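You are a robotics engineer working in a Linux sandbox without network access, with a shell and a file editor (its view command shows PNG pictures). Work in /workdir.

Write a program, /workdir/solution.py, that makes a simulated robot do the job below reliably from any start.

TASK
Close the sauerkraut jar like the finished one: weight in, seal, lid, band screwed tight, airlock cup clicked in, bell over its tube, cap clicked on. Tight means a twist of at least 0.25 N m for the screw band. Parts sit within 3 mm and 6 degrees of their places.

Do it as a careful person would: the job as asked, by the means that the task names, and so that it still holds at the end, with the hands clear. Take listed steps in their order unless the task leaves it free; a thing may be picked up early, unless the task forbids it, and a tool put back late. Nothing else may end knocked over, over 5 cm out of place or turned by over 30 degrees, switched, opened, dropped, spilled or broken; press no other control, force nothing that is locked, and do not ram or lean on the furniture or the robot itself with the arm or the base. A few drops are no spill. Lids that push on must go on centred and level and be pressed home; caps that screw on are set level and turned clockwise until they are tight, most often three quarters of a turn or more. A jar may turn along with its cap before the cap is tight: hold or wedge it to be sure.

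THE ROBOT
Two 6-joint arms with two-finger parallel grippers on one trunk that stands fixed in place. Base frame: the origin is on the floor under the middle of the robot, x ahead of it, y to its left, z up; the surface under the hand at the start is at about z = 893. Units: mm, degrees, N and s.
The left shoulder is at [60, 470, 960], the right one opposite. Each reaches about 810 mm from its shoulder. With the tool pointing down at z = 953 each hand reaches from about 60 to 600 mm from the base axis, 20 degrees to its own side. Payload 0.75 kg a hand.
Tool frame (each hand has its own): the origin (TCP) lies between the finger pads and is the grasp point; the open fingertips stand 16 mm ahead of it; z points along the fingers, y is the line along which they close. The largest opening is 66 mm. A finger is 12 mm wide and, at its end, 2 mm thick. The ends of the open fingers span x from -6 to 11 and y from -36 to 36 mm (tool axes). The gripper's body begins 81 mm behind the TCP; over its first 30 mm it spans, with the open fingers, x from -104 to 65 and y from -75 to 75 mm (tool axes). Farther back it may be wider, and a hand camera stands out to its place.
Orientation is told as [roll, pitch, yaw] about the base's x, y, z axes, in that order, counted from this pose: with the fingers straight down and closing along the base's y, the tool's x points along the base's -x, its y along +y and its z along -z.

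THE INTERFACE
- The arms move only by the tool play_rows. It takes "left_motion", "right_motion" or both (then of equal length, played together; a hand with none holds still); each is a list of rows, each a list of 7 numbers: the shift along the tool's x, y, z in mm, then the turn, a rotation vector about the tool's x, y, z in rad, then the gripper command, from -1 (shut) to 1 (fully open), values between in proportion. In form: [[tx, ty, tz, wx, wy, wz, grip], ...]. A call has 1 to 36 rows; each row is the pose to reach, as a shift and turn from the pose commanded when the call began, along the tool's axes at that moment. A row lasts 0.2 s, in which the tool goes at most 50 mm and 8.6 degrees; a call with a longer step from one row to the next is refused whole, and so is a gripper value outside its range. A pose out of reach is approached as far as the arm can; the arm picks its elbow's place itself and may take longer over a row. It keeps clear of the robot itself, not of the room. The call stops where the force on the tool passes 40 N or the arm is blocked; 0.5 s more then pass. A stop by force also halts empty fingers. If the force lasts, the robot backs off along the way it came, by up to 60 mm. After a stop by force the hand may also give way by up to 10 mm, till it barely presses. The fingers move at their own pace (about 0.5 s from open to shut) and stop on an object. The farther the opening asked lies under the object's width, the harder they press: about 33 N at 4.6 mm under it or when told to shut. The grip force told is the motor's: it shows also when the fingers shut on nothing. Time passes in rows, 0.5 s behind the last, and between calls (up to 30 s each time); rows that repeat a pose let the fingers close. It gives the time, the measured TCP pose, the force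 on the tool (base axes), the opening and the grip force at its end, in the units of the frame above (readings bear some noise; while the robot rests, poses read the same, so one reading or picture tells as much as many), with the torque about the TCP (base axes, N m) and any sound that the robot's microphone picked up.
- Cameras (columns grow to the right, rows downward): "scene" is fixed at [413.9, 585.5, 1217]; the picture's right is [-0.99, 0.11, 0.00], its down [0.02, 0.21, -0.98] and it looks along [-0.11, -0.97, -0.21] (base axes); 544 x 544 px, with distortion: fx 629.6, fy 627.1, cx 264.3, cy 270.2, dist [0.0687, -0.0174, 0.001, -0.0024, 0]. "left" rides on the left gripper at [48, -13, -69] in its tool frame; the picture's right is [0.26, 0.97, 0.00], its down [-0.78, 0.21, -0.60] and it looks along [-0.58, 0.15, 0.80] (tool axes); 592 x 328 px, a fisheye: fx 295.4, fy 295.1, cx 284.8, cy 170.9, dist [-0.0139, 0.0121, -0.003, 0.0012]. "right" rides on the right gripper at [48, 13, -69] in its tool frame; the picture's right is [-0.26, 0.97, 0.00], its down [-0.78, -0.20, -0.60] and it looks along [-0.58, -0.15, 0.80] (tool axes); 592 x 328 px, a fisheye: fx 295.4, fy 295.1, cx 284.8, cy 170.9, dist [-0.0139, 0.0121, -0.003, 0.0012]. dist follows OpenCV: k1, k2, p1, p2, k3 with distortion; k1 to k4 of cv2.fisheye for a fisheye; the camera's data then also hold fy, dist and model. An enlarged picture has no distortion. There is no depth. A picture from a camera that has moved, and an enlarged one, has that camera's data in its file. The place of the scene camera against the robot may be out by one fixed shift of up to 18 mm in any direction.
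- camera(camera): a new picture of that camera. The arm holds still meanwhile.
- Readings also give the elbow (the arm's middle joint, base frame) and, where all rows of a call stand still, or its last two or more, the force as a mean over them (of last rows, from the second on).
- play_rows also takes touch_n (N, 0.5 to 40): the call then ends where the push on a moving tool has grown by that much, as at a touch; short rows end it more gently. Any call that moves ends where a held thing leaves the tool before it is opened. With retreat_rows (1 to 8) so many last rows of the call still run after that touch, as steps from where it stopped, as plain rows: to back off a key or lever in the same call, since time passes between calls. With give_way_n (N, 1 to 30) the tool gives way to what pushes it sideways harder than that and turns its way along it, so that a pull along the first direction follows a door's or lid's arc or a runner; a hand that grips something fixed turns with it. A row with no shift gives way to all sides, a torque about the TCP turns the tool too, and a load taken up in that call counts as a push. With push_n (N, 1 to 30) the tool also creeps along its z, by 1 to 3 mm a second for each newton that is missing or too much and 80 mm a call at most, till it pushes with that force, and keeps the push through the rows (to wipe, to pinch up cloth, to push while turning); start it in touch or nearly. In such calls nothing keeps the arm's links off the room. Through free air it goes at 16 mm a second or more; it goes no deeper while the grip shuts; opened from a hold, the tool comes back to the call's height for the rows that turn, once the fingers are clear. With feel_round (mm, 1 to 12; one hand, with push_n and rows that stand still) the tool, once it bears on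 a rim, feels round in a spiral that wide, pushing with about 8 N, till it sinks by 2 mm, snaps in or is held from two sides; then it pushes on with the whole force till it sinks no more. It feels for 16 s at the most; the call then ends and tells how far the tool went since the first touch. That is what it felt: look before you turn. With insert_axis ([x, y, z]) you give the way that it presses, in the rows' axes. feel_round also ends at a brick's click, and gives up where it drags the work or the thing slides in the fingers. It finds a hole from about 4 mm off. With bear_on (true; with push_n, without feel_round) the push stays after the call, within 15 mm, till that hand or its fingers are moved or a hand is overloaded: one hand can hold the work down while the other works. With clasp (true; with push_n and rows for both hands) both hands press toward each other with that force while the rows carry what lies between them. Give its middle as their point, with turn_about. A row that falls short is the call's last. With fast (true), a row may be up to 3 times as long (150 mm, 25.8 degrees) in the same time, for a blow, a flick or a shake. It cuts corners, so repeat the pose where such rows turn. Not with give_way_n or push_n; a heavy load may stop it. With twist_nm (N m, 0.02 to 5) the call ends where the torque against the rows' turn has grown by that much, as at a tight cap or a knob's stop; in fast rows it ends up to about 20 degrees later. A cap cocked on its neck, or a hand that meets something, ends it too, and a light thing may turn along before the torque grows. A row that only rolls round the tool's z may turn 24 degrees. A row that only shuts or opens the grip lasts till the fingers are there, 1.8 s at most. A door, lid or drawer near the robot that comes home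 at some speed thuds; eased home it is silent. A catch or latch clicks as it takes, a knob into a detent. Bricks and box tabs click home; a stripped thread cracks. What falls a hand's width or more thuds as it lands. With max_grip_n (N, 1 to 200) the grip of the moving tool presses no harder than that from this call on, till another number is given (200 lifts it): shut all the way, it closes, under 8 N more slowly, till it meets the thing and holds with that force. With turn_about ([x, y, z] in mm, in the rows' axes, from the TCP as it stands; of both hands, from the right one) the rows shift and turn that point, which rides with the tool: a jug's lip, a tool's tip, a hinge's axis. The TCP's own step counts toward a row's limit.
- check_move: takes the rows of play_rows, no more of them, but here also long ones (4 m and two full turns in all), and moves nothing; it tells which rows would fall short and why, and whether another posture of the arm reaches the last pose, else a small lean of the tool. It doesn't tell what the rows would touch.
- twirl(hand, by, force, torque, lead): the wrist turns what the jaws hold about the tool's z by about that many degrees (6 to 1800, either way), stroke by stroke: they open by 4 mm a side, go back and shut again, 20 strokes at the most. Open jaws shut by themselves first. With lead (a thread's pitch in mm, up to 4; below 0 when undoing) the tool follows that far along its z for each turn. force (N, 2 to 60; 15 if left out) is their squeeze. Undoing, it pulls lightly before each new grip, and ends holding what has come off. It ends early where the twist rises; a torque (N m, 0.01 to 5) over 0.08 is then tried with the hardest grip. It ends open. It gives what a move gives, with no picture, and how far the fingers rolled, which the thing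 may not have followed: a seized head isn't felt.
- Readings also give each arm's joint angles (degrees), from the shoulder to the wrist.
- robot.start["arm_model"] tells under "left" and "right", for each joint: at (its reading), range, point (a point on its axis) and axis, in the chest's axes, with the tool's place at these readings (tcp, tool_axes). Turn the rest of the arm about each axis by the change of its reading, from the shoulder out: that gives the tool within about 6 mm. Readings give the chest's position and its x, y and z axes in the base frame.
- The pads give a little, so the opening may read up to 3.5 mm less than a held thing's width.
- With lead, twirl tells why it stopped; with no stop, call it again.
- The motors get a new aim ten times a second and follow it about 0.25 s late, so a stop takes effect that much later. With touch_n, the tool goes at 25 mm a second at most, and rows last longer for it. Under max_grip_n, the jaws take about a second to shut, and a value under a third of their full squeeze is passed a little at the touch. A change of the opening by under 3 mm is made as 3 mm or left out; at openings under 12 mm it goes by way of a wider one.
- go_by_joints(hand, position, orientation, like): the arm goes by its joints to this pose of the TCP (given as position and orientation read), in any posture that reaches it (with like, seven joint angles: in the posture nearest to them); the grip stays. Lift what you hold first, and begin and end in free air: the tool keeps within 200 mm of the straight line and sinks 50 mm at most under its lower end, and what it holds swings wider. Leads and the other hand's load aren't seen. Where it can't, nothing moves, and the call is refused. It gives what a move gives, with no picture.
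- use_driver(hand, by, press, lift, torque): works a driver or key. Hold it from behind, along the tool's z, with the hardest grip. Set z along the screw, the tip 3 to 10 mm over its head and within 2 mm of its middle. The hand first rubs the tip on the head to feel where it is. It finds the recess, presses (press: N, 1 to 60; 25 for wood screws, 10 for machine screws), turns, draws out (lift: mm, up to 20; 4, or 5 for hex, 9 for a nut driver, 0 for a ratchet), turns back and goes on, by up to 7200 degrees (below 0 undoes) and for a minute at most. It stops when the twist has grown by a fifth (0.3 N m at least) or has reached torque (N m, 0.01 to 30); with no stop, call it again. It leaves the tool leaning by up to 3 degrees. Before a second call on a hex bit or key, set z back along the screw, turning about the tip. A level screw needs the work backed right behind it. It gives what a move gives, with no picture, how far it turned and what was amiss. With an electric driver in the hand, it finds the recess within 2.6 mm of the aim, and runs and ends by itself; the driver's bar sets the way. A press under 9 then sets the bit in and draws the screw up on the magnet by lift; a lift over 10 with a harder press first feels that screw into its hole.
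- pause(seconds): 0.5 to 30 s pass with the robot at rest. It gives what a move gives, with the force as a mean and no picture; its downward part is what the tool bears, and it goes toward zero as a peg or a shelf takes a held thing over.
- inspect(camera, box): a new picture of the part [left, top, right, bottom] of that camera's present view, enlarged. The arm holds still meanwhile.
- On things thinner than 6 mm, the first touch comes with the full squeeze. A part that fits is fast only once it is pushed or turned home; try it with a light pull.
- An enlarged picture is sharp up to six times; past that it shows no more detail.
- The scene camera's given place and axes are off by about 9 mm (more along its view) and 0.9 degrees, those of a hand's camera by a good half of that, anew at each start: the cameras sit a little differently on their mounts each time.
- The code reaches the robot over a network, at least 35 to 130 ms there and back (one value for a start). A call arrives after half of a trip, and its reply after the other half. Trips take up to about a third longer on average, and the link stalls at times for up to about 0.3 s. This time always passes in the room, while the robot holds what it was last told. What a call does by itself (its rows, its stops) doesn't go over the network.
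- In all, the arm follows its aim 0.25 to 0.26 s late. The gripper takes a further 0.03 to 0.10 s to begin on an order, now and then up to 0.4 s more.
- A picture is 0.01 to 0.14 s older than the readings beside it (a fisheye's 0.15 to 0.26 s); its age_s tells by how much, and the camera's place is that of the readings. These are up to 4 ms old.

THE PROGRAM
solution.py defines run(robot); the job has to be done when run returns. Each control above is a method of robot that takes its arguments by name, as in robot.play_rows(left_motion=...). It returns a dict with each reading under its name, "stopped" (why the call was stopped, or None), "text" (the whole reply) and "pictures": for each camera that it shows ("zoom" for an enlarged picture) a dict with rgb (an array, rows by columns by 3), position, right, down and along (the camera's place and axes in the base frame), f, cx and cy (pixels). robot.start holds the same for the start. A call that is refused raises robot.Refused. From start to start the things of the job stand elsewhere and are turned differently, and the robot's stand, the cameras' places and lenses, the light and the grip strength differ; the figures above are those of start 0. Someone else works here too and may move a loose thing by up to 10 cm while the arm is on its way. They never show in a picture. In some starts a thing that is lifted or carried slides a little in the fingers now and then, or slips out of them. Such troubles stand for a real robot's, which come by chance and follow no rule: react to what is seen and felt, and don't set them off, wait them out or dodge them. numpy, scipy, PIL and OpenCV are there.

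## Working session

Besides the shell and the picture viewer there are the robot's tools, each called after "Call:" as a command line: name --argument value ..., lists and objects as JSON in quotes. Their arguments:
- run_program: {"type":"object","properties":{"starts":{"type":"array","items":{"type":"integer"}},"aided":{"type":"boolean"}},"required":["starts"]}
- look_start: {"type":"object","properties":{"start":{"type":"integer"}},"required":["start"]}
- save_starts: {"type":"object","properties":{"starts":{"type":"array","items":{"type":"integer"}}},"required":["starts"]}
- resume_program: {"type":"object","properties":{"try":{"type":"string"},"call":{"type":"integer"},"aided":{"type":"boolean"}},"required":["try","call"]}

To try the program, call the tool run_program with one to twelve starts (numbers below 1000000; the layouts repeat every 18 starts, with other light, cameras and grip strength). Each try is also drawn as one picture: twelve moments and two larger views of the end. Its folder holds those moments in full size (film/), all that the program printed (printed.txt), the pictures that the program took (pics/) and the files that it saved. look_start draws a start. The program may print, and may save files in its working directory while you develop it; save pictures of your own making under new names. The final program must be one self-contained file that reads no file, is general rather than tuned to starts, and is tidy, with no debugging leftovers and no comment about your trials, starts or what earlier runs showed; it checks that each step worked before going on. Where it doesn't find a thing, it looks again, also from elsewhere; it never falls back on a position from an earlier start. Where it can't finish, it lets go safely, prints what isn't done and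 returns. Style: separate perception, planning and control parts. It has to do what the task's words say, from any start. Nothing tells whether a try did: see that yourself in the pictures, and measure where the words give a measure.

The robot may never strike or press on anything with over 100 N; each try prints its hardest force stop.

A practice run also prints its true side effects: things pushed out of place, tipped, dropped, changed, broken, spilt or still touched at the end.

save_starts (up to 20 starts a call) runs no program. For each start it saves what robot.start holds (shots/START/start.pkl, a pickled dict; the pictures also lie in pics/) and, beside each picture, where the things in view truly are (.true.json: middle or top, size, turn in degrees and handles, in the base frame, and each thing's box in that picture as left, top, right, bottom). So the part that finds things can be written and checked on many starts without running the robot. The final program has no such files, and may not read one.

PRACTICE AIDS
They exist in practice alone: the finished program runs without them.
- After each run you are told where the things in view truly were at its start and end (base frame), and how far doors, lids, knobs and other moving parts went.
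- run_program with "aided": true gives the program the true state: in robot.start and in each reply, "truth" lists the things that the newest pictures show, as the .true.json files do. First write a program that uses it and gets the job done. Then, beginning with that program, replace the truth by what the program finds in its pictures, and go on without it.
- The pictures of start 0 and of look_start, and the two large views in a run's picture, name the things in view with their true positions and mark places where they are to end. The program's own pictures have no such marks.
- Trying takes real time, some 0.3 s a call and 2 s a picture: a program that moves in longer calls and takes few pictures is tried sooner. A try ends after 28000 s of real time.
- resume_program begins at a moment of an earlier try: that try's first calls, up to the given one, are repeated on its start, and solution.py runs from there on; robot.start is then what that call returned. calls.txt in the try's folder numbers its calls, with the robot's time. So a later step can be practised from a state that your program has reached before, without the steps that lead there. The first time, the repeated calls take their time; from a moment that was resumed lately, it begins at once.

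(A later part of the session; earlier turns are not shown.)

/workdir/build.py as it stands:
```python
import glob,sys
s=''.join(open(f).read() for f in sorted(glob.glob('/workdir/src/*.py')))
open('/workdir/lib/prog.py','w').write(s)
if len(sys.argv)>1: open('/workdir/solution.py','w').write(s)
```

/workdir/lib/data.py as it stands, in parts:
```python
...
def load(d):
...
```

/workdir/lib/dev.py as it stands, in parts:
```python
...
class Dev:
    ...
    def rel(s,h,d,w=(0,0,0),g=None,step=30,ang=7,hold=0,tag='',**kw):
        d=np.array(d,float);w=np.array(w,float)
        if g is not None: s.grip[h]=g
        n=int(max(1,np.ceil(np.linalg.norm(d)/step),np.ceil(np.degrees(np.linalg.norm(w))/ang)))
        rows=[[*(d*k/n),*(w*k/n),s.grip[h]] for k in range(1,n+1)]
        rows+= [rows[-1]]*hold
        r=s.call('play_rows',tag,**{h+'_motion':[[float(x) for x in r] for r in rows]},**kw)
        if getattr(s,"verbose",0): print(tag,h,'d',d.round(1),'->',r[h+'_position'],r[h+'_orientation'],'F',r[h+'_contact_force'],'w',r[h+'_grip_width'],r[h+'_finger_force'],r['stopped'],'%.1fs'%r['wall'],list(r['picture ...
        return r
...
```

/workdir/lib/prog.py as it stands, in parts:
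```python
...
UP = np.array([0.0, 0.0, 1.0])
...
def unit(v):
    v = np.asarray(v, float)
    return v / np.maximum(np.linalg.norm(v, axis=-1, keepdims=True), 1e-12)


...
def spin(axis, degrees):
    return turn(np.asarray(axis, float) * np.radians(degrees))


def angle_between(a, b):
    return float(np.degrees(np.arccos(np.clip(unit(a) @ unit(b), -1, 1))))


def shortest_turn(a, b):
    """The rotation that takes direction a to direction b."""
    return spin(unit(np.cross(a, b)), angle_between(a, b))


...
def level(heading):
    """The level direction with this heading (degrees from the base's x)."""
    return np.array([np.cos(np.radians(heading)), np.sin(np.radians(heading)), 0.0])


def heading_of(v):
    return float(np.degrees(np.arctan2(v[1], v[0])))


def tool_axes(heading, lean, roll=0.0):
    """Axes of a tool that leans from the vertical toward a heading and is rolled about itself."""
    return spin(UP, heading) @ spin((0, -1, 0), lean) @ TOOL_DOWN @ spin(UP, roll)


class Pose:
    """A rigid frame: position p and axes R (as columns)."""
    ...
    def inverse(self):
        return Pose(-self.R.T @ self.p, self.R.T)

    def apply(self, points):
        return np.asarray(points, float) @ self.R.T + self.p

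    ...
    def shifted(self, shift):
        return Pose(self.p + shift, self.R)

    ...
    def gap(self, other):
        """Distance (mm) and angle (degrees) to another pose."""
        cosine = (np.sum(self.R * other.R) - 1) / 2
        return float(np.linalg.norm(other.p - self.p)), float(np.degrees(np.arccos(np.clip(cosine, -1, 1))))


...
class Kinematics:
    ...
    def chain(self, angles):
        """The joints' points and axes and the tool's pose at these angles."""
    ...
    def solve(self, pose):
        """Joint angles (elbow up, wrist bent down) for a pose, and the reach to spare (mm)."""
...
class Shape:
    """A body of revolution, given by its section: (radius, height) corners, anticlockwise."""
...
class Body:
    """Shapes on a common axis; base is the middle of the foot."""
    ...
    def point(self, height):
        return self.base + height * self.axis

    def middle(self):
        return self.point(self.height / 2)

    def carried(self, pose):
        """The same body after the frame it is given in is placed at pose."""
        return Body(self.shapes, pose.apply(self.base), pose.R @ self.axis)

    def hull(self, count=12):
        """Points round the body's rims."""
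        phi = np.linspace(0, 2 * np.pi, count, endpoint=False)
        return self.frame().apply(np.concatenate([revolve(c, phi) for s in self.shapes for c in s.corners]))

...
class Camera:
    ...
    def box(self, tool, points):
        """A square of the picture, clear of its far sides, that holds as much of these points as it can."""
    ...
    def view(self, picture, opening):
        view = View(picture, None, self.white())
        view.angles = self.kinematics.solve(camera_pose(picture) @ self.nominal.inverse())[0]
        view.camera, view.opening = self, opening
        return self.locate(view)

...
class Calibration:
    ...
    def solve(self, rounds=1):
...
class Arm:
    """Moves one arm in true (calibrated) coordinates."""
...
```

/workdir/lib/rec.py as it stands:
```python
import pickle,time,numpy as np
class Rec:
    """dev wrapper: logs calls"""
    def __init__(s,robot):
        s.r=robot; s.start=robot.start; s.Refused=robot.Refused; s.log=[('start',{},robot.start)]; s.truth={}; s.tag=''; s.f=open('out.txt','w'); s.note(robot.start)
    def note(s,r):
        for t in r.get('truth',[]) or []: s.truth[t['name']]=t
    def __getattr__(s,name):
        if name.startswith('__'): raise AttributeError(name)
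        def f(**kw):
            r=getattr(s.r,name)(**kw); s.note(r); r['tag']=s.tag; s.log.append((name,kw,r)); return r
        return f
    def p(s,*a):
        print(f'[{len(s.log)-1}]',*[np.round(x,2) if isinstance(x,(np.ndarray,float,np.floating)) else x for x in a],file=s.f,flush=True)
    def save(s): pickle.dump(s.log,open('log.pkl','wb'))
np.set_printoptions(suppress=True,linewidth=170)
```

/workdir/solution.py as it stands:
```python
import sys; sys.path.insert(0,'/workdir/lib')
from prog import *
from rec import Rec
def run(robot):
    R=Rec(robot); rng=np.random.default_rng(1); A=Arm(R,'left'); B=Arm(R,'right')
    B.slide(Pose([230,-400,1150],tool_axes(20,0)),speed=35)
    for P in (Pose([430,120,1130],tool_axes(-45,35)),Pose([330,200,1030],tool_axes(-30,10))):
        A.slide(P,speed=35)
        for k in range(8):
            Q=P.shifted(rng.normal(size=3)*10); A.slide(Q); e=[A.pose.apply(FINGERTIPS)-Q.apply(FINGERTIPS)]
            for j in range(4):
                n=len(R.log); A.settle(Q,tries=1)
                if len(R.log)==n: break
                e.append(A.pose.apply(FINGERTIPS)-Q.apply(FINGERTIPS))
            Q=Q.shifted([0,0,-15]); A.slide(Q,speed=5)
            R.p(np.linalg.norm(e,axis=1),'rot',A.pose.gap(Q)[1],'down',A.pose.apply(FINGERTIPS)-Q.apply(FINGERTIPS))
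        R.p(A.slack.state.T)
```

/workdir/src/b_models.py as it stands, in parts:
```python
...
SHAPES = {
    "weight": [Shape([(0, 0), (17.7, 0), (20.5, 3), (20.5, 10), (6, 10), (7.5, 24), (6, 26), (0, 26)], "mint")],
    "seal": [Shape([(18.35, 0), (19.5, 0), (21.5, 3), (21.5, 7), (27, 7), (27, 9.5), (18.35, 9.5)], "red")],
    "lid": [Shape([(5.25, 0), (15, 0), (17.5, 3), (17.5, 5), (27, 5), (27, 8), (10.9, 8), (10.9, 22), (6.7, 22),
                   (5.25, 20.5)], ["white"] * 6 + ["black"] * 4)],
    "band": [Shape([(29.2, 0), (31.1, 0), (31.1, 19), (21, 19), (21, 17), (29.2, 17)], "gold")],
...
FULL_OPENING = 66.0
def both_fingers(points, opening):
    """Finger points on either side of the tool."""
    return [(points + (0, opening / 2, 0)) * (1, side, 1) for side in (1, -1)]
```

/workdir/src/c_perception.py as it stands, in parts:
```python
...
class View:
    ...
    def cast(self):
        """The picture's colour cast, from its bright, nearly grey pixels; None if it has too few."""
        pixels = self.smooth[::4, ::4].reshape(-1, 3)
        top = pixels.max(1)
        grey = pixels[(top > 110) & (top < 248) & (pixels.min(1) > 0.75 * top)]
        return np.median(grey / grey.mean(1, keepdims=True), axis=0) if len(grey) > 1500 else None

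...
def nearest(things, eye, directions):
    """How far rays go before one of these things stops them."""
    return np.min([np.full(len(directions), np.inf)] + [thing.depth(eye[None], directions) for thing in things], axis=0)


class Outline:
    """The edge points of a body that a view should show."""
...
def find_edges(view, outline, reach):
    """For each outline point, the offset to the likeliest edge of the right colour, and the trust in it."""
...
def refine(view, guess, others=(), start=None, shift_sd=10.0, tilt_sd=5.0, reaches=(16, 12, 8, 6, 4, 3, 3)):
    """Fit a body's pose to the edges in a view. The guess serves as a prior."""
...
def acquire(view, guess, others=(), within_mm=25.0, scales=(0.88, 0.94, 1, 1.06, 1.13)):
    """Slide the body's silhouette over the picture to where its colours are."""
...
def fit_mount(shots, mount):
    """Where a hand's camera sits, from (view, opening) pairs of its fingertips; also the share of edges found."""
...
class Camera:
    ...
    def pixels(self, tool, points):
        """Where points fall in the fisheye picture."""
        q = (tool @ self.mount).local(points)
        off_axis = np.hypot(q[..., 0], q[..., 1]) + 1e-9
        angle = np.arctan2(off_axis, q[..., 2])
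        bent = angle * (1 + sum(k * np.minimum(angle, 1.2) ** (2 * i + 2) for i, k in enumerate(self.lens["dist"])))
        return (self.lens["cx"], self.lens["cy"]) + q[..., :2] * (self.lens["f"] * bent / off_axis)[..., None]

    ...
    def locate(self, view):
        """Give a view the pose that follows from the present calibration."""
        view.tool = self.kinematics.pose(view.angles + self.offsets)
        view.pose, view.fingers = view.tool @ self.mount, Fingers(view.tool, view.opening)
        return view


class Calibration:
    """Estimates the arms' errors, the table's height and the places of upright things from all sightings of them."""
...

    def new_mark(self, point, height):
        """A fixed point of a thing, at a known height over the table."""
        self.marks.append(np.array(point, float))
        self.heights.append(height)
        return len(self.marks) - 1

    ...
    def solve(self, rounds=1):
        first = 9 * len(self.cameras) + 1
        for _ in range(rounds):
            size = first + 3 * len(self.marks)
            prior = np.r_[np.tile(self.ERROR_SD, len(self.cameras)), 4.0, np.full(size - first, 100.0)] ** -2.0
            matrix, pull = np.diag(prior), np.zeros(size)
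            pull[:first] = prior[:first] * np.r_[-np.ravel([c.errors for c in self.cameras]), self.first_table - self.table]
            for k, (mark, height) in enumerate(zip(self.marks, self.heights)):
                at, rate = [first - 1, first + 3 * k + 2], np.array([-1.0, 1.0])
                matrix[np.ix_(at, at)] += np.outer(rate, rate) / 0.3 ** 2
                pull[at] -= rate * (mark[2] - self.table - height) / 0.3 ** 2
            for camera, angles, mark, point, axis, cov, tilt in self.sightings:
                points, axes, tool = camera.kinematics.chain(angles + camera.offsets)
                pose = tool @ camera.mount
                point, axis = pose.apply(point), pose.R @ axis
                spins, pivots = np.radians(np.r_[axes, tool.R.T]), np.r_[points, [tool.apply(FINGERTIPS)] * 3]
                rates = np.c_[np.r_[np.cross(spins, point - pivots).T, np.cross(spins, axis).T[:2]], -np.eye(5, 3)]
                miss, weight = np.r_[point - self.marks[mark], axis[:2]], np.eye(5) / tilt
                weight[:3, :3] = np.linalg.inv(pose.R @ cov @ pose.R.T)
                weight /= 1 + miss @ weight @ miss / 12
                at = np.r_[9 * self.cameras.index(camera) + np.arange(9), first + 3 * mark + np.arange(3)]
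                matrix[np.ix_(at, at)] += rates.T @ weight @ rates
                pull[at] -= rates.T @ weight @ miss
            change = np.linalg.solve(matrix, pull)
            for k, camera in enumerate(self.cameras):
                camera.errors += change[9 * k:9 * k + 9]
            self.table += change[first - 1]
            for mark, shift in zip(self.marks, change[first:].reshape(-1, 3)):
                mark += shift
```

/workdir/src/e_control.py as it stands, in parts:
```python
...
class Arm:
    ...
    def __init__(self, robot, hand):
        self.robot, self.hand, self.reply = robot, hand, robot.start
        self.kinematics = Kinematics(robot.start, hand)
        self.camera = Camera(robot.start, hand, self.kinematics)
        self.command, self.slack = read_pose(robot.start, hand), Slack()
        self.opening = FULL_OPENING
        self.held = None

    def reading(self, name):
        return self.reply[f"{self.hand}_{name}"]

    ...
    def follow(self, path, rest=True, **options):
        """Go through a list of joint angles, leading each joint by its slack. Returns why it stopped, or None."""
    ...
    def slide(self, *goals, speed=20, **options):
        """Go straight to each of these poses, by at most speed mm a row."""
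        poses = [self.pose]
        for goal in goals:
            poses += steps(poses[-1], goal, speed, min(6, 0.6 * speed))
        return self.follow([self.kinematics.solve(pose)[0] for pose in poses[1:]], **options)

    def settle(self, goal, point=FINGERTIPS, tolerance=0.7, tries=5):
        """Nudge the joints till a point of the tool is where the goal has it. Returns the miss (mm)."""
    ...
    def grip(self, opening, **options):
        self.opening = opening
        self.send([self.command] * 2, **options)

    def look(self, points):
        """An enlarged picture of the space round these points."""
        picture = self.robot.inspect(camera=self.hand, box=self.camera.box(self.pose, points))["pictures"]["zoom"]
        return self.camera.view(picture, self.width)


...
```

Call:
run_program --starts '[23]' --aided true

```text
start 23: the program ran to its end; ended at 106 s after 67 calls; force stops 0; side effects: none; picture: runs/011_start23/film.png
truly, at the start (base frame, mm): sauerkraut jar middle [460.0, 11.0, 955.0], turned -116.0 degrees; pickle weight middle [306.0, 134.0, 906.0], turned 66.0 degrees; jar seal middle [334.0, 40.0, 898.0], turned 30.0 degrees; airlock lid middle [360.0, -45.0, 904.0], turned 174.0 degrees; airlock bell middle [473.0, -174.0, 908.0], turned 69.0 degrees; screw band middle [439.0, 126.0, 902.0], turned -35.0 degrees; airlock cup middle [613.0, 98.0, 910.0], turned -17.0 degrees; dust cap middle [439.0, -88.0, 899.0], turned 178.0 degrees; waffle iron lid middle [470.0, -348.0, 982.0], turned to -0.0 degrees (shut 0.0, open 100.0); airlock stand middle [532.0, 110.0, 903.0], turned -180.0 degrees; waffle iron dial middle [528.0, -262.0, 929.0], turned to 0.0 degrees (shut 0.0, open 90.0); waffle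 iron middle [470.0, -365.0, 929.0], turned -180.0 degrees; finished kraut jar middle [620.0, -30.0, 992.0], turned -135.0 degrees; batter jug middle [634.0, -159.0, 943.0], turned 110.0 degrees
truly, at the end (base frame, mm): sauerkraut jar middle [460.0, 11.0, 955.0], turned -116.0 degrees; pickle weight middle [306.0, 134.0, 906.0], turned 66.0 degrees; jar seal middle [334.0, 40.0, 898.0], turned 30.0 degrees; airlock lid middle [360.0, -45.0, 904.0], turned 174.0 degrees; airlock bell middle [473.0, -174.0, 908.0], turned 69.0 degrees; screw band middle [439.0, 126.0, 902.0], turned -35.0 degrees; airlock cup middle [613.0, 98.0, 910.0], turned -17.0 degrees; dust cap middle [439.0, -88.0, 899.0], turned 178.0 degrees; airlock stand middle [532.0, 110.0, 903.0], turned -180.0 degrees; waffle iron lid middle [470.0, -348.0, 982.0], turned to -0.0 degrees (shut 0.0, open 100.0); waffle iron middle [470.0, -365.0, 929.0], turned -180.0 degrees; finished kraut jar middle [620.0, -30.0, 992.0], turned -135.0 degrees; top baking drawer middle [540.0, -44.0, 743.0], slid to 0.0 (shut 0.0, open 392.0)
truly, parts that move: waffle iron lid turns from 0 (shut) to 100 (open) degrees: -0 at the start, -0 to -0 on the way, -0 at the end; waffle iron dial turns from 0 (shut) to 90 (open) degrees: 0 at the start, 0 to 0 on the way, 0 at the end; top baking drawer slides from 0 (shut) to 392 (open) mm: 0 at the start, 0 to 0 on the way, 0 at the end
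```

```bash
cd /workdir; cat runs/011_start23/out.txt
```

```text
[6] [1.82 0.7  0.49] rot 0.14 down [ 2.05 -0.67 -1.22]
[10] [3.76 1.99 0.57] rot 0.18 down [ 1.32 -0.56 -0.46]
[12] [0.49] rot 0.22 down [ 0.32 -1.12  0.88]
[17] [2.85 0.85 0.78 0.11] rot 0.2 down [ 1.49 -0.65 -1.37]
[23] [1.87 1.33 1.35 1.41 0.84] rot 0.26 down [-0.36  0.47 -1.71]
[28] [1.13 3.17 2.27 0.65] rot 0.13 down [ 1.13 -1.41 -1.16]
[31] [1.86 0.49] rot 0.14 down [ 0.55 -0.52 -0.17]
[37] [1.68 1.09 0.83 0.78 0.59] rot 0.14 down [ 1.29 -0.24  0.05]
[37] [[ 0.09 -0.22 -0.29 -0.4   0.05  0.16]
 [ 0.18  0.66  0.41  0.16  0.2   0.15]]
[41] [1.19 0.67] rot 0.18 down [-0.27  0.33 -1.15]
[47] [2.07 1.84 1.54 1.58 1.41] rot 0.32 down [-0.5   0.6   0.44]
[51] [2.32 0.75 0.67] rot 0.14 down [ 0.57 -0.69  0.58]
[56] [1.98 0.85 0.76 0.59] rot 0.14 down [-0.54  0.85 -1.53]
[61] [0.93 0.89 0.78 0.59] rot 0.14 down [0.14 0.4  0.52]
[63] [0.52] rot 0.26 down [ 0.59 -0.74 -0.07]
[65] [0.37] rot 0.1 down [ 0.63 -0.88 -0.11]
[67] [0.44] rot 0.1 down [-1.02  0.37 -0.03]
[67] [[ 0.15 -0.12 -0.19 -0.29  0.06  0.22]
 [ 0.15  0.64  0.42  0.1   0.18  0.1 ]]
```

```bash
cd /workdir/src && cat >> b_models.py <<'E'


def box_points(x, y, z, spacing=16):
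    """Points on the faces of a box."""
    sides = [np.linspace(low, high, int(np.ceil((high - low) / spacing)) + 1) for low, high in (x, y, z)]
    grid = np.stack(np.meshgrid(*sides), -1).reshape(-1, 3)
    return grid[np.any((grid == grid.min(0)) | (grid == grid.max(0)), axis=1)]


# The gripper behind its fingers: rail, camera, bracket and motor.
HAND_POINTS = np.concatenate([
    box_points((-29, 26), (-75, 75), (-111, -81)), box_points((34, 64), (-27, 27), (-95, -66)),
    box_points((-107, -30), (-24, 24), (-125, -95)), box_points((-120, -60), (-24, 24), (-145, -108), 24),
    box_points((-35, 35), (-35, 35), (-230, -111), 24)])
FINGER_POINTS = np.concatenate([
    box_points((-4.5 - 0.38 * d, 5.5 + 0.24 * d), (0.1 * d, 1.5 + 0.44 * min(d, 58)), (16 - d, 16 - d), 12)
    for d in (0, 6, 13, 21, 30, 40, 52, 65, 80)])
E
cat > d_planning.py <<'E'


# ================================================================ planning

class Space:
    """What an arm must keep clear of: the table, known bodies, and a map of whatever else stands about."""
    CORNER, CELL, CELLS = np.array([150.0, -600.0]), 5.0, (150, 240, 60)

    def __init__(self, table):
        self.table, self.bodies, self.field = table, {}, None

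    def set_heights(self, heights):
        """Take a map of heights over the table, one for each cell."""
        free = (np.arange(self.CELLS[2]) + 0.5) * self.CELL > heights[..., None]
        free[0, 0, 0] = False
        self.field = (self.CELL * (ndimage.distance_transform_edt(free) - 0.5)).astype(np.float32)

    def distance(self, points, skip=()):
        """How near these points come to anything but the table and the skipped bodies."""
        least = 60.0
        if self.field is not None:
            cells = (points - np.r_[self.CORNER, self.table]) / self.CELL - 0.5
            least = min(least, ndimage.map_coordinates(self.field, cells.T, order=1, mode="nearest").min())
        for name, body in self.bodies.items():
            if name not in skip:
                offset = points - body.middle()
                along = offset @ body.axis
                out = np.sqrt(np.maximum(np.sum(offset ** 2, 1) - along ** 2, 0)) - body.radius
                along = np.abs(along) - body.height / 2
                least = min(least, (np.hypot(np.maximum(out, 0), np.maximum(along, 0))
                                    + np.minimum(np.maximum(out, along), 0)).min())
        return float(least)

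    def clearance(self, kinematics, angles, opening, target=(), load=None):
        """Room (mm) round an arm and its load. The fingers may touch the target bodies."""
        joints, _, tool = kinematics.chain(angles)
        hand = tool.apply(HAND_POINTS)
        forearm = joints[2] + np.linspace(0, 1, 10)[:, None] * (joints[4] - joints[2])
        front = np.concatenate(both_fingers(FINGER_POINTS, opening) + ([load.hull()] if load else []))
        front = tool.apply(front)
        room = min(self.distance(hand), self.distance(front, target), self.distance(forearm) - 32,
                   hand[:, 2].min() - self.table + 3)
        return room if target else min(room, front[:, 2].min() - self.table)


def raised(kinematics, angles, height):
    """Joint angles with the tool higher up, and drawn in as far as that takes."""
    pose = kinematics.pose(angles).shifted(height * UP)
    wrist = pose.apply(kinematics.wrist) - kinematics.shoulder
    reach, limit = np.hypot(*wrist[:2]), np.sqrt(max((kinematics.span - 12) ** 2 - wrist[2] ** 2, 150 ** 2))
    if reach > limit:
        pose = pose.shifted((limit / reach - 1) * wrist * (1, 1, 0))
    low, high = kinematics.range.T
    return np.clip(kinematics.solve(pose)[0], np.maximum(low + 4, (-180, -180, -180, -180, 14, -180)), high - 4)


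def joint_line(kinematics, start, goal, shift=30.0):
    """Evenly spaced joint angles from start to goal, the first left out."""
    coarse = [kinematics.pose(start + share * (goal - start)) for share in np.linspace(0, 1, 5)]
    gaps = np.array([a.gap(b) for a, b in zip(coarse, coarse[1:])]).max(0) * 4
    count = int(max(1, np.ceil(gaps[0] / shift), np.ceil(gaps[1] / 7), np.ceil(np.abs(goal - start).max() / 9)))
    return [start + k / count * (goal - start) for k in range(1, count + 1)]


def plan_route(space, kinematics, start, goal, opening, load=None, margin=22.0):
    """Joint angles that lead from start to goal over the things in between; None if no way is found."""
    def room(angles):
        return space.clearance(kinematics, angles, opening, load=load)

    ends = [(kinematics.pose(angles), min(room(angles) - 2, margin)) for angles in (start, goal)]

    def worst(corners):
        least = np.inf
        for a, b in zip(corners, corners[1:]):
            for angles in joint_line(kinematics, a, b, 14.0):
                pose = kinematics.pose(angles)
                wanted = min([margin] + [at_end + 0.12 * np.dot(end.gap(pose), (1, 2)) for end, at_end in ends])
                least = min(least, room(angles) - wanted)
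                if least < -8:
                    return least
        return least

    lower = min(end.p[2] for end, _ in ends)
    best = (-8, None)
    for lift in (0, 40, 80, 120, 160, 200, 250):
        vias = [raised(kinematics, angles, max(lower + lift - end.p[2], min(lift, 30)))
                for angles, (end, _) in zip((start, goal), ends)]
        corners = [start, *(vias if lift else ()), goal]
        score = worst(corners)
        if score > best[0]:
            best = (score, corners)
        if score >= 0:
            break
    corners = best[1]
    return corners and [angles for a, b in zip(corners, corners[1:]) for angles in joint_line(kinematics, a, b)]


class Hold:
    """How a part is taken: its width there, the height of the fingertips over its foot, the squeeze, the most lean."""

    def __init__(self, width, tips, squeeze, lean):
        self.width, self.tips, self.squeeze, self.lean = width, tips, squeeze, lean
        self.opening = min(FULL_OPENING, width + 16)


HOLDS = {
    "weight": Hold(14.5, 14.0, 25, 36),
    "seal": Hold(54.0, 3.0, 6, 45),
    "lid": Hold(21.8, 11.0, 20, 50),
    "band": Hold(62.2, 5.0, 25, 50),
    "bell": Hold(20.9, 21.0, 10, 45),
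    "cap": Hold(39.8, 3.0, 14, 45),
}
PAD = np.array([0.5, 0.0, 12.0])
STAND_OFF = np.array([8.0, 0.0, -46.0])


def upright_grasp(body, hold, axes):
    """The tool's pose for taking a standing part with these axes."""
    pose = Pose(body.base - axes @ PAD, axes)
    lowest = pose.apply([(5.5, 0, 16), (-4.5, 0, 16)])[:, 2].min()
    return pose.shifted((body.base[2] + hold.tips - lowest) * UP)


def stand_off(pose, share=1.0):
    """The pose from which the tool comes to a grasp, with the part in view."""
    return pose @ Pose(share * STAND_OFF)


def posture_cost(space, kinematics, poses, opening, target, load=None):
    """Low where the poses are well within reach and have room; infinite where they don't."""
    ease = min(kinematics.ease(pose) for pose in poses)
    if ease < 0:
        return np.inf
    room = min(space.clearance(kinematics, kinematics.solve(pose)[0], opening, target, load) for pose in poses)
    if room < 4:
        return np.inf
    return 0.4 * max(25 - ease, 0) + 0.12 * max(20 - room, 0) ** 2


def setting_poses(space, kinematics, load, axes, seat, opening, stack):
    """(cost, pose) for each heading in which a load, held with these tool axes, can be set upright on a seat."""
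    axes = shortest_turn(axes @ load.axis, UP) @ axes
    outward = heading_of(seat - kinematics.shoulder) - heading_of(axes[:, 2] - 0.01 * axes[:, 0])
    found = []
    for swing in range(-75, 76, 15):
        R = spin(UP, outward + swing) @ axes
        pose = Pose(seat - R @ load.base, R)
        cost = posture_cost(space, kinematics, [pose, pose.shifted(32 * UP)], opening, stack, load)
        found.append((cost + 0.05 * abs(swing), pose))
    return sorted(found, key=lambda entry: entry[0])


def plan_upright_grasps(space, arms, name, seat, stack):
    """(cost, arm, pose) for the ways to take a standing part that also let it be set on its seat, best first."""
    body, hold, found = space.bodies[name], HOLDS[name], []
    for arm in arms:
        kinematics = arm.kinematics
        outward = heading_of(body.base - kinematics.shoulder)
        for lean in range(hold.lean, -1, -6):
            for roll in (0, 180):
                pose = upright_grasp(body, hold, tool_axes(outward, lean, roll))
                setting = setting_poses(space, kinematics, body.carried(pose.inverse()), pose.R, seat, hold.opening,
                                        stack + (name,))[0][0]
                for swing in range(-90, 91, 15) if np.isfinite(setting) else ():
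                    pose = upright_grasp(body, hold, tool_axes(outward + swing, lean, roll))
                    cost = posture_cost(space, kinematics, [pose, stand_off(pose), pose.shifted(20 * UP)],
                                        hold.opening, (name,))
                    if np.isfinite(cost):
                        found.append((cost + setting + 0.25 * lean + 0.04 * abs(swing) + roll / 18, arm, pose))
    return sorted(found, key=lambda entry: entry[0])
E
cd /workdir; python3 build.py; cat > lib/truth.py <<'E'
from prog import *
import json,glob,pickle
NAMES={"pickle weight":'weight',"jar seal":'seal',"airlock lid":'lid',"screw band":'band',"airlock cup":'cup',"airlock bell":'bell',"dust cap":'cap',"sauerkraut jar":'jar',"airlock stand":'stand'}
def true_body(t):
    n=NAMES[t['name']]; ax=UP
    if t['tilt']>45: ax=level(t['yaw']-90)
    return Body(SHAPES[n],np.array(t['centre'])-ax*t['size'][2]/2,ax)
def layout(s):
    T={}
    for f in glob.glob(f'/workdir/shots/{s%18}/pics/*.true.json'):
        for t in json.load(open(f))['things']: T[t['name']]=t
    return T
def true_heights(T):
    g=Space.CORNER+(np.mgrid[:Space.CELLS[0],:Space.CELLS[1]].transpose(1,2,0)+.5)*Space.CELL; H=np.zeros(g.shape[:2])
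    for n,t in T.items():
        if n in NAMES or 'size' not in t or t['centre'][2]<893 or t['centre'][2]>1100: continue
        d=g-t['centre'][:2]; top=t['foot_top_z'][1]-893
        if n=='finished kraut jar':
            r=np.linalg.norm(d,axis=2); H=np.maximum(H,np.where(r<21,top,np.where(r<36,133,0)))
        else:
            u=level(t['yaw'])[:2]; m=(abs(d@u)<t['size'][0]/2+1)&(abs(d@[-u[1],u[0]])<t['size'][1]/2+1); H=np.maximum(H,m*top)
    return H
def true_space(T):
    sp=Space(893.); sp.set_heights(true_heights(T)); sp.bodies={NAMES[n]:true_body(t) for n,t in T.items() if n in NAMES}
    return sp
SEAT=dict(weight=91,seal=118,lid=122.5,band=116,cup=128,bell=165,cap=185)
TOP=dict(weight=125,seal=125,lid=128,band=145,cup=145,bell=193,cap=193)
E
cat > t.py <<'E'
import sys,time; sys.path.insert(0,'lib')
from truth import *
class R: pass
for s in range(18):
    r=R(); r.start=pickle.load(open(f'shots/{s}/start.pkl','rb')); arms=[Arm(r,h) for h in('left','right')]
    T=layout(s); sp=true_space(T); out=f'{s:2d} '; t0=time.time(); jar=sp.bodies['jar']
    if s==0: print({n:(t['size'],t['yaw']) for n,t in T.items() if n not in NAMES})
    for n in SEAT:
        sp.bodies['stack']=Body([Shape([(0,0),(31 if TOP[n]>130 and TOP[n]<150 else 20,0),(20,TOP[n]),(0,TOP[n])],'glass')],jar.base)
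        if n not in sp.bodies: out+=n+'? '; continue
        if n!='cup':
            G=plan_upright_grasps(sp,arms,n,jar.point(SEAT[n]),('jar','stack'))
            if G:
                c,a,p=G[0]; out+=f"{n[:3]}:{a.hand[0]}{angle_between(p.R[:,2],-UP):2.0f}{'f' if p.R[2,0]>0.01 else ' '}c{c:2.0f}n{len(G):<3d} "
            else: out+=f'{n[:3]}:NONE        '
        del sp.bodies[n]
    print(out,'%.0fs'%(time.time()-t0),'waffle iron' in T,'waffle iron lid' in T)
E
python3 t.py
```

```text
Traceback (most recent call last):
  File "/workdir/t.py", line 7, in <module>
    if s==0: print({n:(t['size'],t['yaw']) for n,t in T.items() if n not in NAMES})
                       ~^^^^^^^^
KeyError: 'size'
```

```bash
cd /workdir; sed -i "s/print({n:(t\['size'\],t\['yaw'\]) for n,t in T.items() if n not in NAMES})/print([t for n,t in T.items() if n not in NAMES])/" t.py; python3 t.py
```

```text
[{'name': 'waffle iron lid', 'centre': [470.0, -449.0, 982.0], 'handles': [[470.0, -330.0, 981.0]], 'moves': 'turns', 'axis': [1.0, 0.0, 0.0], 'pivot': [470.0, -548.0, 963.0], 'now': -0.0, 'shut_open': [0.0, 100.0], 'box': [-49, 99, -29, 140]}, {'name': 'finished kraut jar', 'centre': [620.0, -130.0, 992.0], 'size': [70.0, 70.0, 197.0], 'yaw': -135.0, 'tilt': 0, 'foot_top_z': [893.0, 1090.0], 'box': [97, 230, 151, 319]}, {'name': 'waffle iron dial', 'centre': [528.0, -363.0, 929.0], 'handles': [[528.0, -362.0, 929.0]], 'moves': 'turns', 'axis': [0.0, -1.0, 0.0], 'pivot': [528.0, -370.0, 929.0], 'now': 0.0, 'shut_open': [0.0, 90.0]}, {'name': 'waffle iron', 'centre': [470.0, -466.0, 929.0], 'size': [216.0, 189.0, 72.0], 'yaw': 180.0, 'tilt': 0, 'foot_top_z': [893.0, 965.0], 'box': [-50, 69, 7, 151]}, {'name': 'batter jug', 'centre': [634.0, -259.0, 943.0], 'size': [145.0, 112.0, 100.0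], 'yaw': 110.0, 'tilt': 0, 'foot_top_z': [893.0, 993.0], 'handles': [[612.0, -198.0, 950.0]], 'box': [11, 224, 71, 288]}]
 0 wei:r18 c 4n116 sea:r15 c 5n169 lid:r20 c 5n106 ban:r26 c 9n42  bel:r27 c 8n58  cap:r27 c 8n96   4s True True
 1 wei:l24 c 7n121 sea:r27 c 7n156 lid:r26 c 8n108 ban:l26 c 6n91  bel:r33 c 9n43  cap:r33 c10n55   4s True True
 2 wei:l12 c 6n53  sea:l27 c 8n42  lid:NONE        ban:l14 c 5n167 bel:l27 c 8n95  cap:l45 c18n6    3s False False
 3 wei:l 6 c 2n175 sea:l21 c 6n121 lid:l20 c 5n86  ban:l20 c 6n87  bel:l33 c13n13  cap:l39 c17n14   5s True True
 4 wei:l12 c 4n119 sea:l15 c 4n200 lid:l32 c 9n57  ban:l14 c 4n94  bel:l21 c 6n70  cap:NONE         4s True True
 5 wei:r36 c 9n97  sea:l33 c10n135 lid:l32 c 9n140 ban:l32 c 9n94  bel:r45 c13n23  cap:r45 c13n30   3s True True
 6 wei:r12 c 5n86  sea:r15 c 4n98  lid:r20 c 5n161 ban:NONE        bel:r27 c 9n53  cap:r33 c13n19   4s True True
 7 wei:l30 c10n17  sea:l15 c 4n119 lid:l20 c 5n150 ban:l20 c 6n116 bel:l27 c 8n123 cap:l27 c 9n39   4s True True
 8 wei:l12 c 3n124 sea:l39 c12n23  lid:l20 c 6n171 ban:l14 c 4n129 bel:l27 c 8n123 cap:l39 c13n16   4s True True
 9 wei:l18 c 4n150 sea:l33 c11n27  lid:l20 c 5n124 ban:l20 c 5n135 bel:l27 c 7n72  cap:l45 c16n13   4s True True
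10 wei:l12 c 3n132 sea:r27 c 8n52  lid:l38 c12n27  ban:r26 c 8n28  bel:l33 c 9n105 cap:l27 c11n51   5s True True
11 wei:l12 c 3n150 sea:l15 c 6n104 lid:l14 c 4n198 ban:l14 c 4n137 bel:l33 c 8n44  cap:l45 c27n4    4s True True
12 wei:l24 c 7n107 sea:l27 c 7n139 lid:r32 c11n46  ban:l26 c 8n92  bel:r45 c13n30  cap:r45 c13n20   3s True True
13 wei:l36 c17n7   sea:l27 c 9n38  lid:l 8 c 3n154 ban:l20 c 6n86  bel:l21 c 5n91  cap:l45 c43n2    4s True True
14 wei:l12 c 5n129 sea:l15 c 4n209 lid:r44 c13n35  ban:l14 c 4n153 bel:l21 c 6n83  cap:r45 c22n11   5s True True
15 wei:r18 c 4n123 sea:r21 c 5n114 lid:r20 c 5n172 ban:r26 c 7n56  bel:r45 c22n7   cap:r27 c 9n93   4s False True
16 wei:l30 c 8n95  sea:l33 c 8n114 lid:r32 c10n43  ban:l32 c 9n105 bel:r39 c12n37  cap:r39 c13n14   3s True True
17 wei:r30 c10n29  sea:l21 c 6n147 lid:l38 c11n100 ban:l44 c21n8   bel:r45 c17n11  cap:r45 c19n13   3s True True
```

```bash
cd /workdir; python3 - <<'E'
import re
s=open('lib/truth.py').read()
s=s.replace("""    return T
def true_heights""","""    st=T['airlock stand']; R=spin(UP,st['yaw']-180); c=np.array(st['centre'])*(1,1,0)
    def add(n,d,size,top): T[n]=dict(name=n,centre=list(c+R@np.array([*d,930.])),size=size,yaw=st['yaw'],foot_top_z=[893,893+top],tilt=0)
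    add('waffle iron',(-62,-476),[216,189,1],108); add('handle',(-62,-358),[100,50,1],96)
    if 'batter jug' not in T: add('batter jug',(102,-269),[112,145,1],100)
    return T
def true_heights""")
open('lib/truth.py','w').write(s)
s=open('src/c_perception.py').read()
s=s.replace('''    def new_mark(self, point, height):
        """A fixed point of a thing, at a known height over the table."""
        self.marks.append(np.array(point, float))
        self.heights.append(height)''','''    def new_mark(self, point, height, height_sd):
        """A fixed point of a thing, at about this height over the table."""
        self.marks.append(np.array(point, float))
        self.heights.append((height, height_sd))''')
s=s.replace("for k, (mark, height) in enumerate","for k, (mark, (height, sd)) in enumerate").replace("np.outer(rate, rate) / 0.3 ** 2","np.outer(rate, rate) / sd ** 2").replace("self.table - height) / 0.3 ** 2","self.table - height) / sd ** 2")
open('src/c_perception.py','w').write(s)
E
cat > src/f_task.py <<'E'


# ================================================================ the job

class Trouble(Exception):
    """A step did not go as planned."""


def trace(*words):
    pass


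def show(view, fit, others, label):
    pass


class Scene:
    """Where the things are, kept up to date from the hands' pictures."""

    def __init__(self, cameras, table):
        self.calibration, self.space = Calibration(cameras, table), Space(table)
        self.bodies, self.marks = self.space.bodies, {}

    @property
    def table(self):
        return self.calibration.table

    def forget(self, name):
        self.bodies.pop(name, None)
        self.marks.pop(name, None)

    def hiders(self, view, name, near, load=None):
        """What may hide a thing at a place from a view."""
        eye, things = view.pose.p, [view.fingers] + ([load.carried(view.tool)] if load else [])
        for other, body in self.bodies.items():
            apart = np.linalg.norm(np.cross(body.middle() - eye, unit(near.middle() - eye)))
            if other != name and apart < body.radius + near.radius + (body.height + near.height) / 2 + 10:
                things.append(body)
        return things

    def measure(self, arm, name, guess, spread=3.0, view=None):
        """Look at a thing that is within spread (mm) of a guess; returns the view and the fit."""
        if view is None:
            view = arm.look(guess.middle() + (guess.hull() - guess.middle()) * (1.1 + spread / guess.radius))
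        others = self.hiders(view, name, guess, arm.load)
        start = acquire(view, guess, others, spread) if spread > 3 else guess
        fit = refine(view, guess, others, start, shift_sd=max(spread, 3), tilt_sd=4)
        show(view, fit, others, name)
        return view, fit

    def record(self, name, view, fit, rounds=1):
        """Take in a sighting of a thing on the table or on the jar."""
        upright = fit.axis[2] > 0.7
        if name not in self.marks:
            on_table = fit.middle()[2] - self.table < 80
            height = (0.75 * fit.height if upright else fit.radius) if on_table else fit.pivot()[2] - self.table
            self.marks[name] = self.calibration.new_mark(fit.pivot(), height, 0.3 if on_table and upright else 3.0)
        self.calibration.add(self.marks[name], view, fit, upright)
        self.bodies[name] = Body(fit.shapes, fit.base, UP if upright else fit.axis)
        self.calibration.solve(rounds)
        self.space.table = self.table
        for other, mark in self.marks.items():
            body = self.bodies[other]
            body.base = self.calibration.marks[mark] - 0.75 * body.height * body.axis

    def local(self, name, view, fit):
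        """The thing as it lies for the arm in the posture of this view, which counts most nearby."""
        body, before = self.bodies[name], view.pose
        pivot = (view.camera.locate(view).pose @ before.inverse()).apply(fit.pivot())
        gain = np.linalg.inv(np.eye(3) + 2 * fit.cov[:3, :3] + 0.05 * np.eye(3))
        return Body(body.shapes, body.base + gain @ (pivot - body.point(0.75 * body.height)), body.axis)


class Job:
    """The steps of closing the jar."""

    def __init__(self, robot):
        self.robot = robot
        self.arms = [Arm(robot, hand) for hand in ("left", "right")]
        self.scene = Scene([arm.camera for arm in self.arms], 893.0)
        self.space, self.bodies = self.scene.space, self.scene.bodies
        self.stack = ("jar",)

    # ------------------------------------------------------------ getting about

    def travel(self, arm, goal):
        route = plan_route(self.space, arm.kinematics, arm.angles, arm.kinematics.solve(goal)[0], arm.width, arm.load)
        if route is None:
            raise Trouble("no free way for the %s arm" % arm.hand)
        stopped = arm.follow(route)
        if stopped:
            raise Trouble("the %s arm was stopped: %s" % (arm.hand, stopped))

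    def park(self, arm):
        home = Pose(arm.kinematics.shoulder + (170, -70 * arm.side, 190), tool_axes(-20 * arm.side, 0))
        if arm.pose.gap(home)[0] > 30:
            self.travel(arm, home)

    def take_over(self, arm):
        """Clear the other arm out of this one's way."""
        for other in self.arms:
            if other is not arm:
                self.park(other)

    def calibrate_mount(self, arm):
        shots = []
        for opening in (18.0, 42.0, FULL_OPENING):
            arm.grip(opening)
            tips = np.concatenate(both_fingers(box_points((-16, 16), (0, 14), (8, 16)), opening))
            shots.append((arm.look(arm.pose.apply(tips)), arm.width))
        mount, share = fit_mount(shots, arm.camera.nominal)
        trace("mount", arm.hand, mount.p - arm.camera.nominal.p, share)
        if share > 0.5:
            arm.camera.fitted = mount
        return share > 0.5

    def aim(self, arm, name, spread=3.0):
        """Where a thing lies as this arm sees it now."""
        view, fit = self.scene.measure(arm, name, self.bodies[name], spread)
        trace("aim", name, fit.pivot() - self.bodies[name].point(0.75 * fit.height), "tilt", angle_between(fit.axis, self.bodies[name].axis),
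              "sup", fit.support, fit.score, fit.seen, np.sqrt(np.diag(fit.cov)[:3]))
        if fit.support < 0.45 or fit.seen < 20:
            return self.bodies[name]
        self.scene.record(name, view, fit)
        return self.scene.local(name, view, fit)

    def check_load(self, arm, name):
        """Measure how the part sits in the fingers."""
        guess = arm.load.carried(arm.pose)
        view = arm.look(guess.middle() + (guess.hull() - guess.middle()) * 1.25)
        guess = arm.load.carried(view.tool)
        fit = refine(view, guess, [view.fingers], shift_sd=3, tilt_sd=5, reaches=(24, 20, 16, 12, 8, 6, 4, 3, 3))
        show(view, fit, [view.fingers], "held " + name)
        trace("load", name, view.tool.R.T @ (fit.middle() - guess.middle()), "turned", angle_between(fit.axis, guess.axis),
              "sup", fit.support, fit.score, fit.seen, np.sqrt(np.diag(fit.cov)[:3]), np.degrees(np.sqrt(np.diag(fit.cov)[3:])), "w", arm.width)
        if fit.support > 0.45:
            arm.load = fit.carried(view.tool.inverse())

    def pick(self, arm, name, pose):
        hold = HOLDS[name]
        self.take_over(arm)
        arm.grip(hold.opening, max_grip_n=200)
        self.travel(arm, stand_off(pose))
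        pose = upright_grasp(self.aim(arm, name, 8), hold, pose.R)
        arm.slide(stand_off(pose, 0.35), speed=12)
        pose = upright_grasp(self.aim(arm, name), hold, pose.R)
        arm.settle(stand_off(pose, 0.35), tolerance=1.0)
        arm.slide(pose, speed=5)
        trace("settled", arm.settle(pose))
        arm.grip(0, max_grip_n=hold.squeeze)
        trace("grip", arm.width, arm.reading("finger_force"))
        arm.load = self.bodies[name].carried(arm.pose.inverse())
        self.scene.forget(name)
        arm.slide(arm.pose.shifted(20 * UP), speed=8)
        self.check_load(arm, name)

    def load_pose(self, arm, axes, seat):
        """The tool's pose, near these axes, that has the load upright with its foot on a seat."""
        R = shortest_turn(axes @ arm.load.axis, UP) @ axes
        return Pose(seat - R @ arm.load.base, R)
E
sed -i 's/        self.held = None/        self.load = None\n        self.side = 1 if hand == "left" else -1/' src/e_control.py
python3 build.py
cat > lib/exp.py <<'E'
import prog
from truth import *
from rec import Rec
import os
def hook(R):
    prog.trace=R.p; os.makedirs('ov',exist_ok=True)
    def show(view,b,others,label):
        im=view.rgb[...,::-1].copy(); o=Outline(view,b,others)
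        if len(o.points):
            off,tr=find_edges(view,o,3)
            for p,bd,f,t in zip(o.pixels,o.border,off,tr):
                c=((0,255,0) if bd else (255,255,0)) if abs(f)<1.5 and t>0.2 else (255,0,255)
                cv2.circle(im,(int(p[0]*16),int(p[1]*16)),26,c,-1,cv2.LINE_AA,4)
        t='%d %s %.2f'%(len(R.log)-1+R.base,label,b.support)
        cv2.putText(im,t,(4,30),0,1,(0,0,0),5);cv2.putText(im,t,(4,30),0,1,(255,255,255),2)
        cv2.imwrite('ov/%03d_%s.jpg'%(len(R.log)-1+R.base,label.replace(' ','_')),im)
    prog.show=show
def checkpoint(J,tag,**extra):
    R=J.robot; J.robot=None
    for a in J.arms: a.robot=None
    pickle.dump((J,len(R.log)-1+R.base,R.truth,extra),open(f'ck_{tag}.pkl','wb')); J.robot=R
    for a in J.arms: a.robot=R
    R.p('CHECKPOINT',tag,len(R.log)-1+R.base)
def restore(robot,path):
    R=Rec(robot); J,R.base,R.truth,extra=pickle.load(open('/workdir/runs/'+path,'rb')); hook(R); J.robot=R
    for a in J.arms: a.robot=R
    return R,J,extra
def stations(arm):
    s=arm.side; sh=arm.kinematics.shoulder
    for p,lean,roll in (((260,230,1150),0,0),((400,250,1160),22,150),((570,200,1160),42,160),((570,60,1160),52,160),((450,90,1160),35,150),((300,90,1150),15,0)):
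        p=np.array(p)*(1,s,1); yield Pose(p,tool_axes(heading_of(p-sh),lean,roll*s))
def seeded(robot,s):
    R=Rec(robot); hook(R); J=Job(R); T=layout(s); J.space.set_heights(true_heights(T))
    seeds={NAMES[n]:true_body(t) for n,t in T.items() if n in NAMES}; J.bodies.update(seeds)
    for arm in J.arms:
        J.take_over(arm); done=False
        for k,P in enumerate(stations(arm)):
            J.travel(arm,P)
            w=arm.look(arm.pose.apply([(-400,0,400),(48,0,400)])); c=w.cast(); R.log[-1][2]['tag']='wide'
            if c is not None: arm.camera.casts.append(c)
            if not done and k>=3: done=J.calibrate_mount(arm)
            if not done: continue
            for n,b in seeds.items():
                if n in('cup','jar','stand'): continue
                px=arm.camera.pixels(arm.pose,b.middle()); ray=b.middle()-w.pose.p
                if not(100<px[0]<490 and 20<px[1]<300) or nearest(J.scene.hiders(w,n,b),w.pose.p,unit(ray)[None])[0]<np.linalg.norm(ray): continue
                v,f=J.scene.measure(arm,n,J.bodies[n],35 if len(J.scene.calibration.sightings)<30 else 15)
                if f.support>.6 and f.seen>30: J.scene.record(n,v,f,3)
        R.p(arm.hand,'errors',arm.camera.errors,'table',J.scene.table)
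    for n in seeds: R.p(n,J.bodies[n].base-true_body([t for m,t in T.items() if NAMES.get(m)==n][0]).base)
    return R,J
def tr(R,*names):
    inv={v:k for k,v in NAMES.items()}; j=R.truth['sauerkraut jar']
    for n in names:
        t=R.truth[inv[n]]; R.p('  TRUE',n,np.array(t['centre'][:2])-(j['centre'][:2] if n!='jar' else 0.),'z',np.array(t['foot_top_z'])-893,'tilt',t['tilt'],'yaw',t['yaw'])
E
sed -i "s/s.tag=''; s.f/s.tag=''; s.base=0; s.f/; s/\[{len(s.log)-1}\]/[{len(s.log)-1+s.base}]/" lib/rec.py
cat > solution.py <<'E'
import sys; sys.path.insert(0,'/workdir/lib')
from exp import *
def run(robot):
    R,J=seeded(robot,3); checkpoint(J,'survey')
    try:
      for name in ('weight','seal','lid','band'):
        jar=J.bodies['jar']
        c,arm,pose=plan_upright_grasps(J.space,J.arms,name,jar.point(SEAT[name]),J.stack)[0]
        R.p('PLAN',name,arm.hand,c,angle_between(pose.R[:,2],-UP))
        J.pick(arm,name,pose)
        c,P=setting_poses(J.space,arm.kinematics,arm.load,arm.pose.R,jar.point(SEAT[name]),arm.width,J.stack)[0]
        J.travel(arm,J.load_pose(arm,P.R,jar.point(150)))
        J.check_load(arm,name); tr(R,name,'jar'); R.p('est',arm.load.carried(arm.pose).base-J.bodies['jar'].base)
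        jar=J.aim(arm,'jar',8)
        arm.slide(J.load_pose(arm,P.R,jar.point(130))); arm.settle(J.load_pose(arm,P.R,jar.point(130)),arm.load.base)
        J.check_load(arm,name); tr(R,name); R.p('est',arm.load.carried(arm.pose).base-jar.base)
        checkpoint(J,name,P=P,hand=J.arms.index(arm),jar=jar)
        for h in np.arange(126,SEAT[name]-4,-3 if name!='weight' else -6):
            st=arm.slide(J.load_pose(arm,P.R,jar.point(h)),speed=3); R.p('down',h,arm.load.carried(arm.pose).base-jar.base,arm.reading('contact_force'),arm.width,st,arm.reply['text'][-60:] if 'sound' in arm.reply['text'] else '')
        J.check_load(arm,name); tr(R,name)
        arm.grip(min(66,arm.width+6),max_grip_n=200); b=arm.load.carried(arm.pose); arm.load=None
        arm.slide(arm.pose.shifted(40*UP),speed=10); arm.grip(66)
        arm.slide(stand_off(arm.pose,.5))
        J.bodies[name]=Body(b.shapes,jar.point(SEAT[name])); J.stack+=(name,)
        J.aim(arm,name,8); tr(R,name,'jar')
      checkpoint(J,'end')
    finally: R.save()
E
```

```text
(no output)
```

Call:
run_program --starts '[3]' --aided true

```text
start 3: the program ran to its end; ended at 255 s after 193 calls; force stops 0; side effects: none; picture: runs/012_start3/film.png
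truly, at the start (base frame, mm): sauerkraut jar middle [422.0, 113.0, 955.0], turned -100.0 degrees; pickle weight middle [326.0, 250.0, 906.0], turned -129.0 degrees; jar seal middle [331.0, 138.0, 898.0], turned -113.0 degrees; airlock lid middle [383.0, -54.0, 904.0], turned -52.0 degrees; airlock bell middle [478.0, -59.0, 908.0], turned 94.0 degrees; screw band middle [441.0, 209.0, 902.0], turned -158.0 degrees; airlock cup middle [660.0, 183.0, 910.0], turned -98.0 degrees; dust cap middle [427.0, 27.0, 899.0], turned 156.0 degrees; waffle iron lid middle [470.0, -248.0, 982.0], turned to -0.0 degrees (shut 0.0, open 100.0); waffle iron dial middle [528.0, -162.0, 929.0], turned to 0.0 degrees (shut 0.0, open 90.0); airlock stand middle [532.0, 210.0, 903.0], turned -180.0 degrees; waffle iron middle [470.0, -265.0, 929.0], turned -180.0 degrees; finished kraut jar middle [620.0, 70.0, 992.0], turned -135.0 degrees; batter jug middle [634.0, -59.0, 943.0], turned 110.0 degrees
truly, at the end (base frame, mm): sauerkraut jar middle [425.0, 112.0, 955.0], turned -101.0 degrees; pickle weight middle [427.0, 113.0, 996.0], turned -141.0 degrees; jar seal middle [425.0, 113.0, 1017.0], turned -113.0 degrees; airlock lid middle [424.0, 113.0, 1027.0], turned -34.0 degrees; airlock bell middle [478.0, -59.0, 908.0], turned 94.0 degrees; screw band middle [425.0, 112.0, 1022.0], turned -145.0 degrees; airlock cup middle [660.0, 183.0, 910.0], turned -98.0 degrees; dust cap middle [427.0, 27.0, 899.0], turned 156.0 degrees; airlock stand middle [532.0, 210.0, 903.0], turned -180.0 degrees; finished kraut jar middle [620.0, 70.0, 992.0], turned -135.0 degrees; waffle iron lid middle [470.0, -248.0, 982.0], turned to -0.0 degrees (shut 0.0, open 100.0); batter jug middle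 [634.0, -59.0, 943.0], turned 110.0 degrees; waffle iron dial middle [528.0, -162.0, 929.0], turned to 0.0 degrees (shut 0.0, open 90.0); waffle iron middle [470.0, -265.0, 929.0], turned -180.0 degrees; top baking drawer middle [540.0, 56.0, 743.0], slid to 0.0 (shut 0.0, open 392.0)
truly, parts that move: waffle iron lid turns from 0 (shut) to 100 (open) degrees: -0 at the start, -0 to -0 on the way, -0 at the end; waffle iron dial turns from 0 (shut) to 90 (open) degrees: 0 at the start, 0 to 0 on the way, 0 at the end; top baking drawer slides from 0 (shut) to 392 (open) mm: 0 at the start, 0 to 0 on the way, 0 at the end; vacuum pump knob slides from 0 (shut) to 26 (open) mm: -0 at the start, -0 to -0 on the way, -0 at the end; vacuum canister lid turns from 0 (shut) to 102 (open) degrees: -0 at the start, -0 to -0 on the way, -0 at the end; vacuum release button slides from 0 (shut) to 3 (open) mm: -0 at the start, -0 to -0 on the way, -0 at the end; coffee mill crank turns from 0 (shut) to 360 (open) degrees: -0 at the start, -0 to -0 on the way, -0 at the end; second baking drawer slides from 0 (shut) to 392 (open) mm: 0 at the start, 0 to 0 on the way, 0 at the end
```

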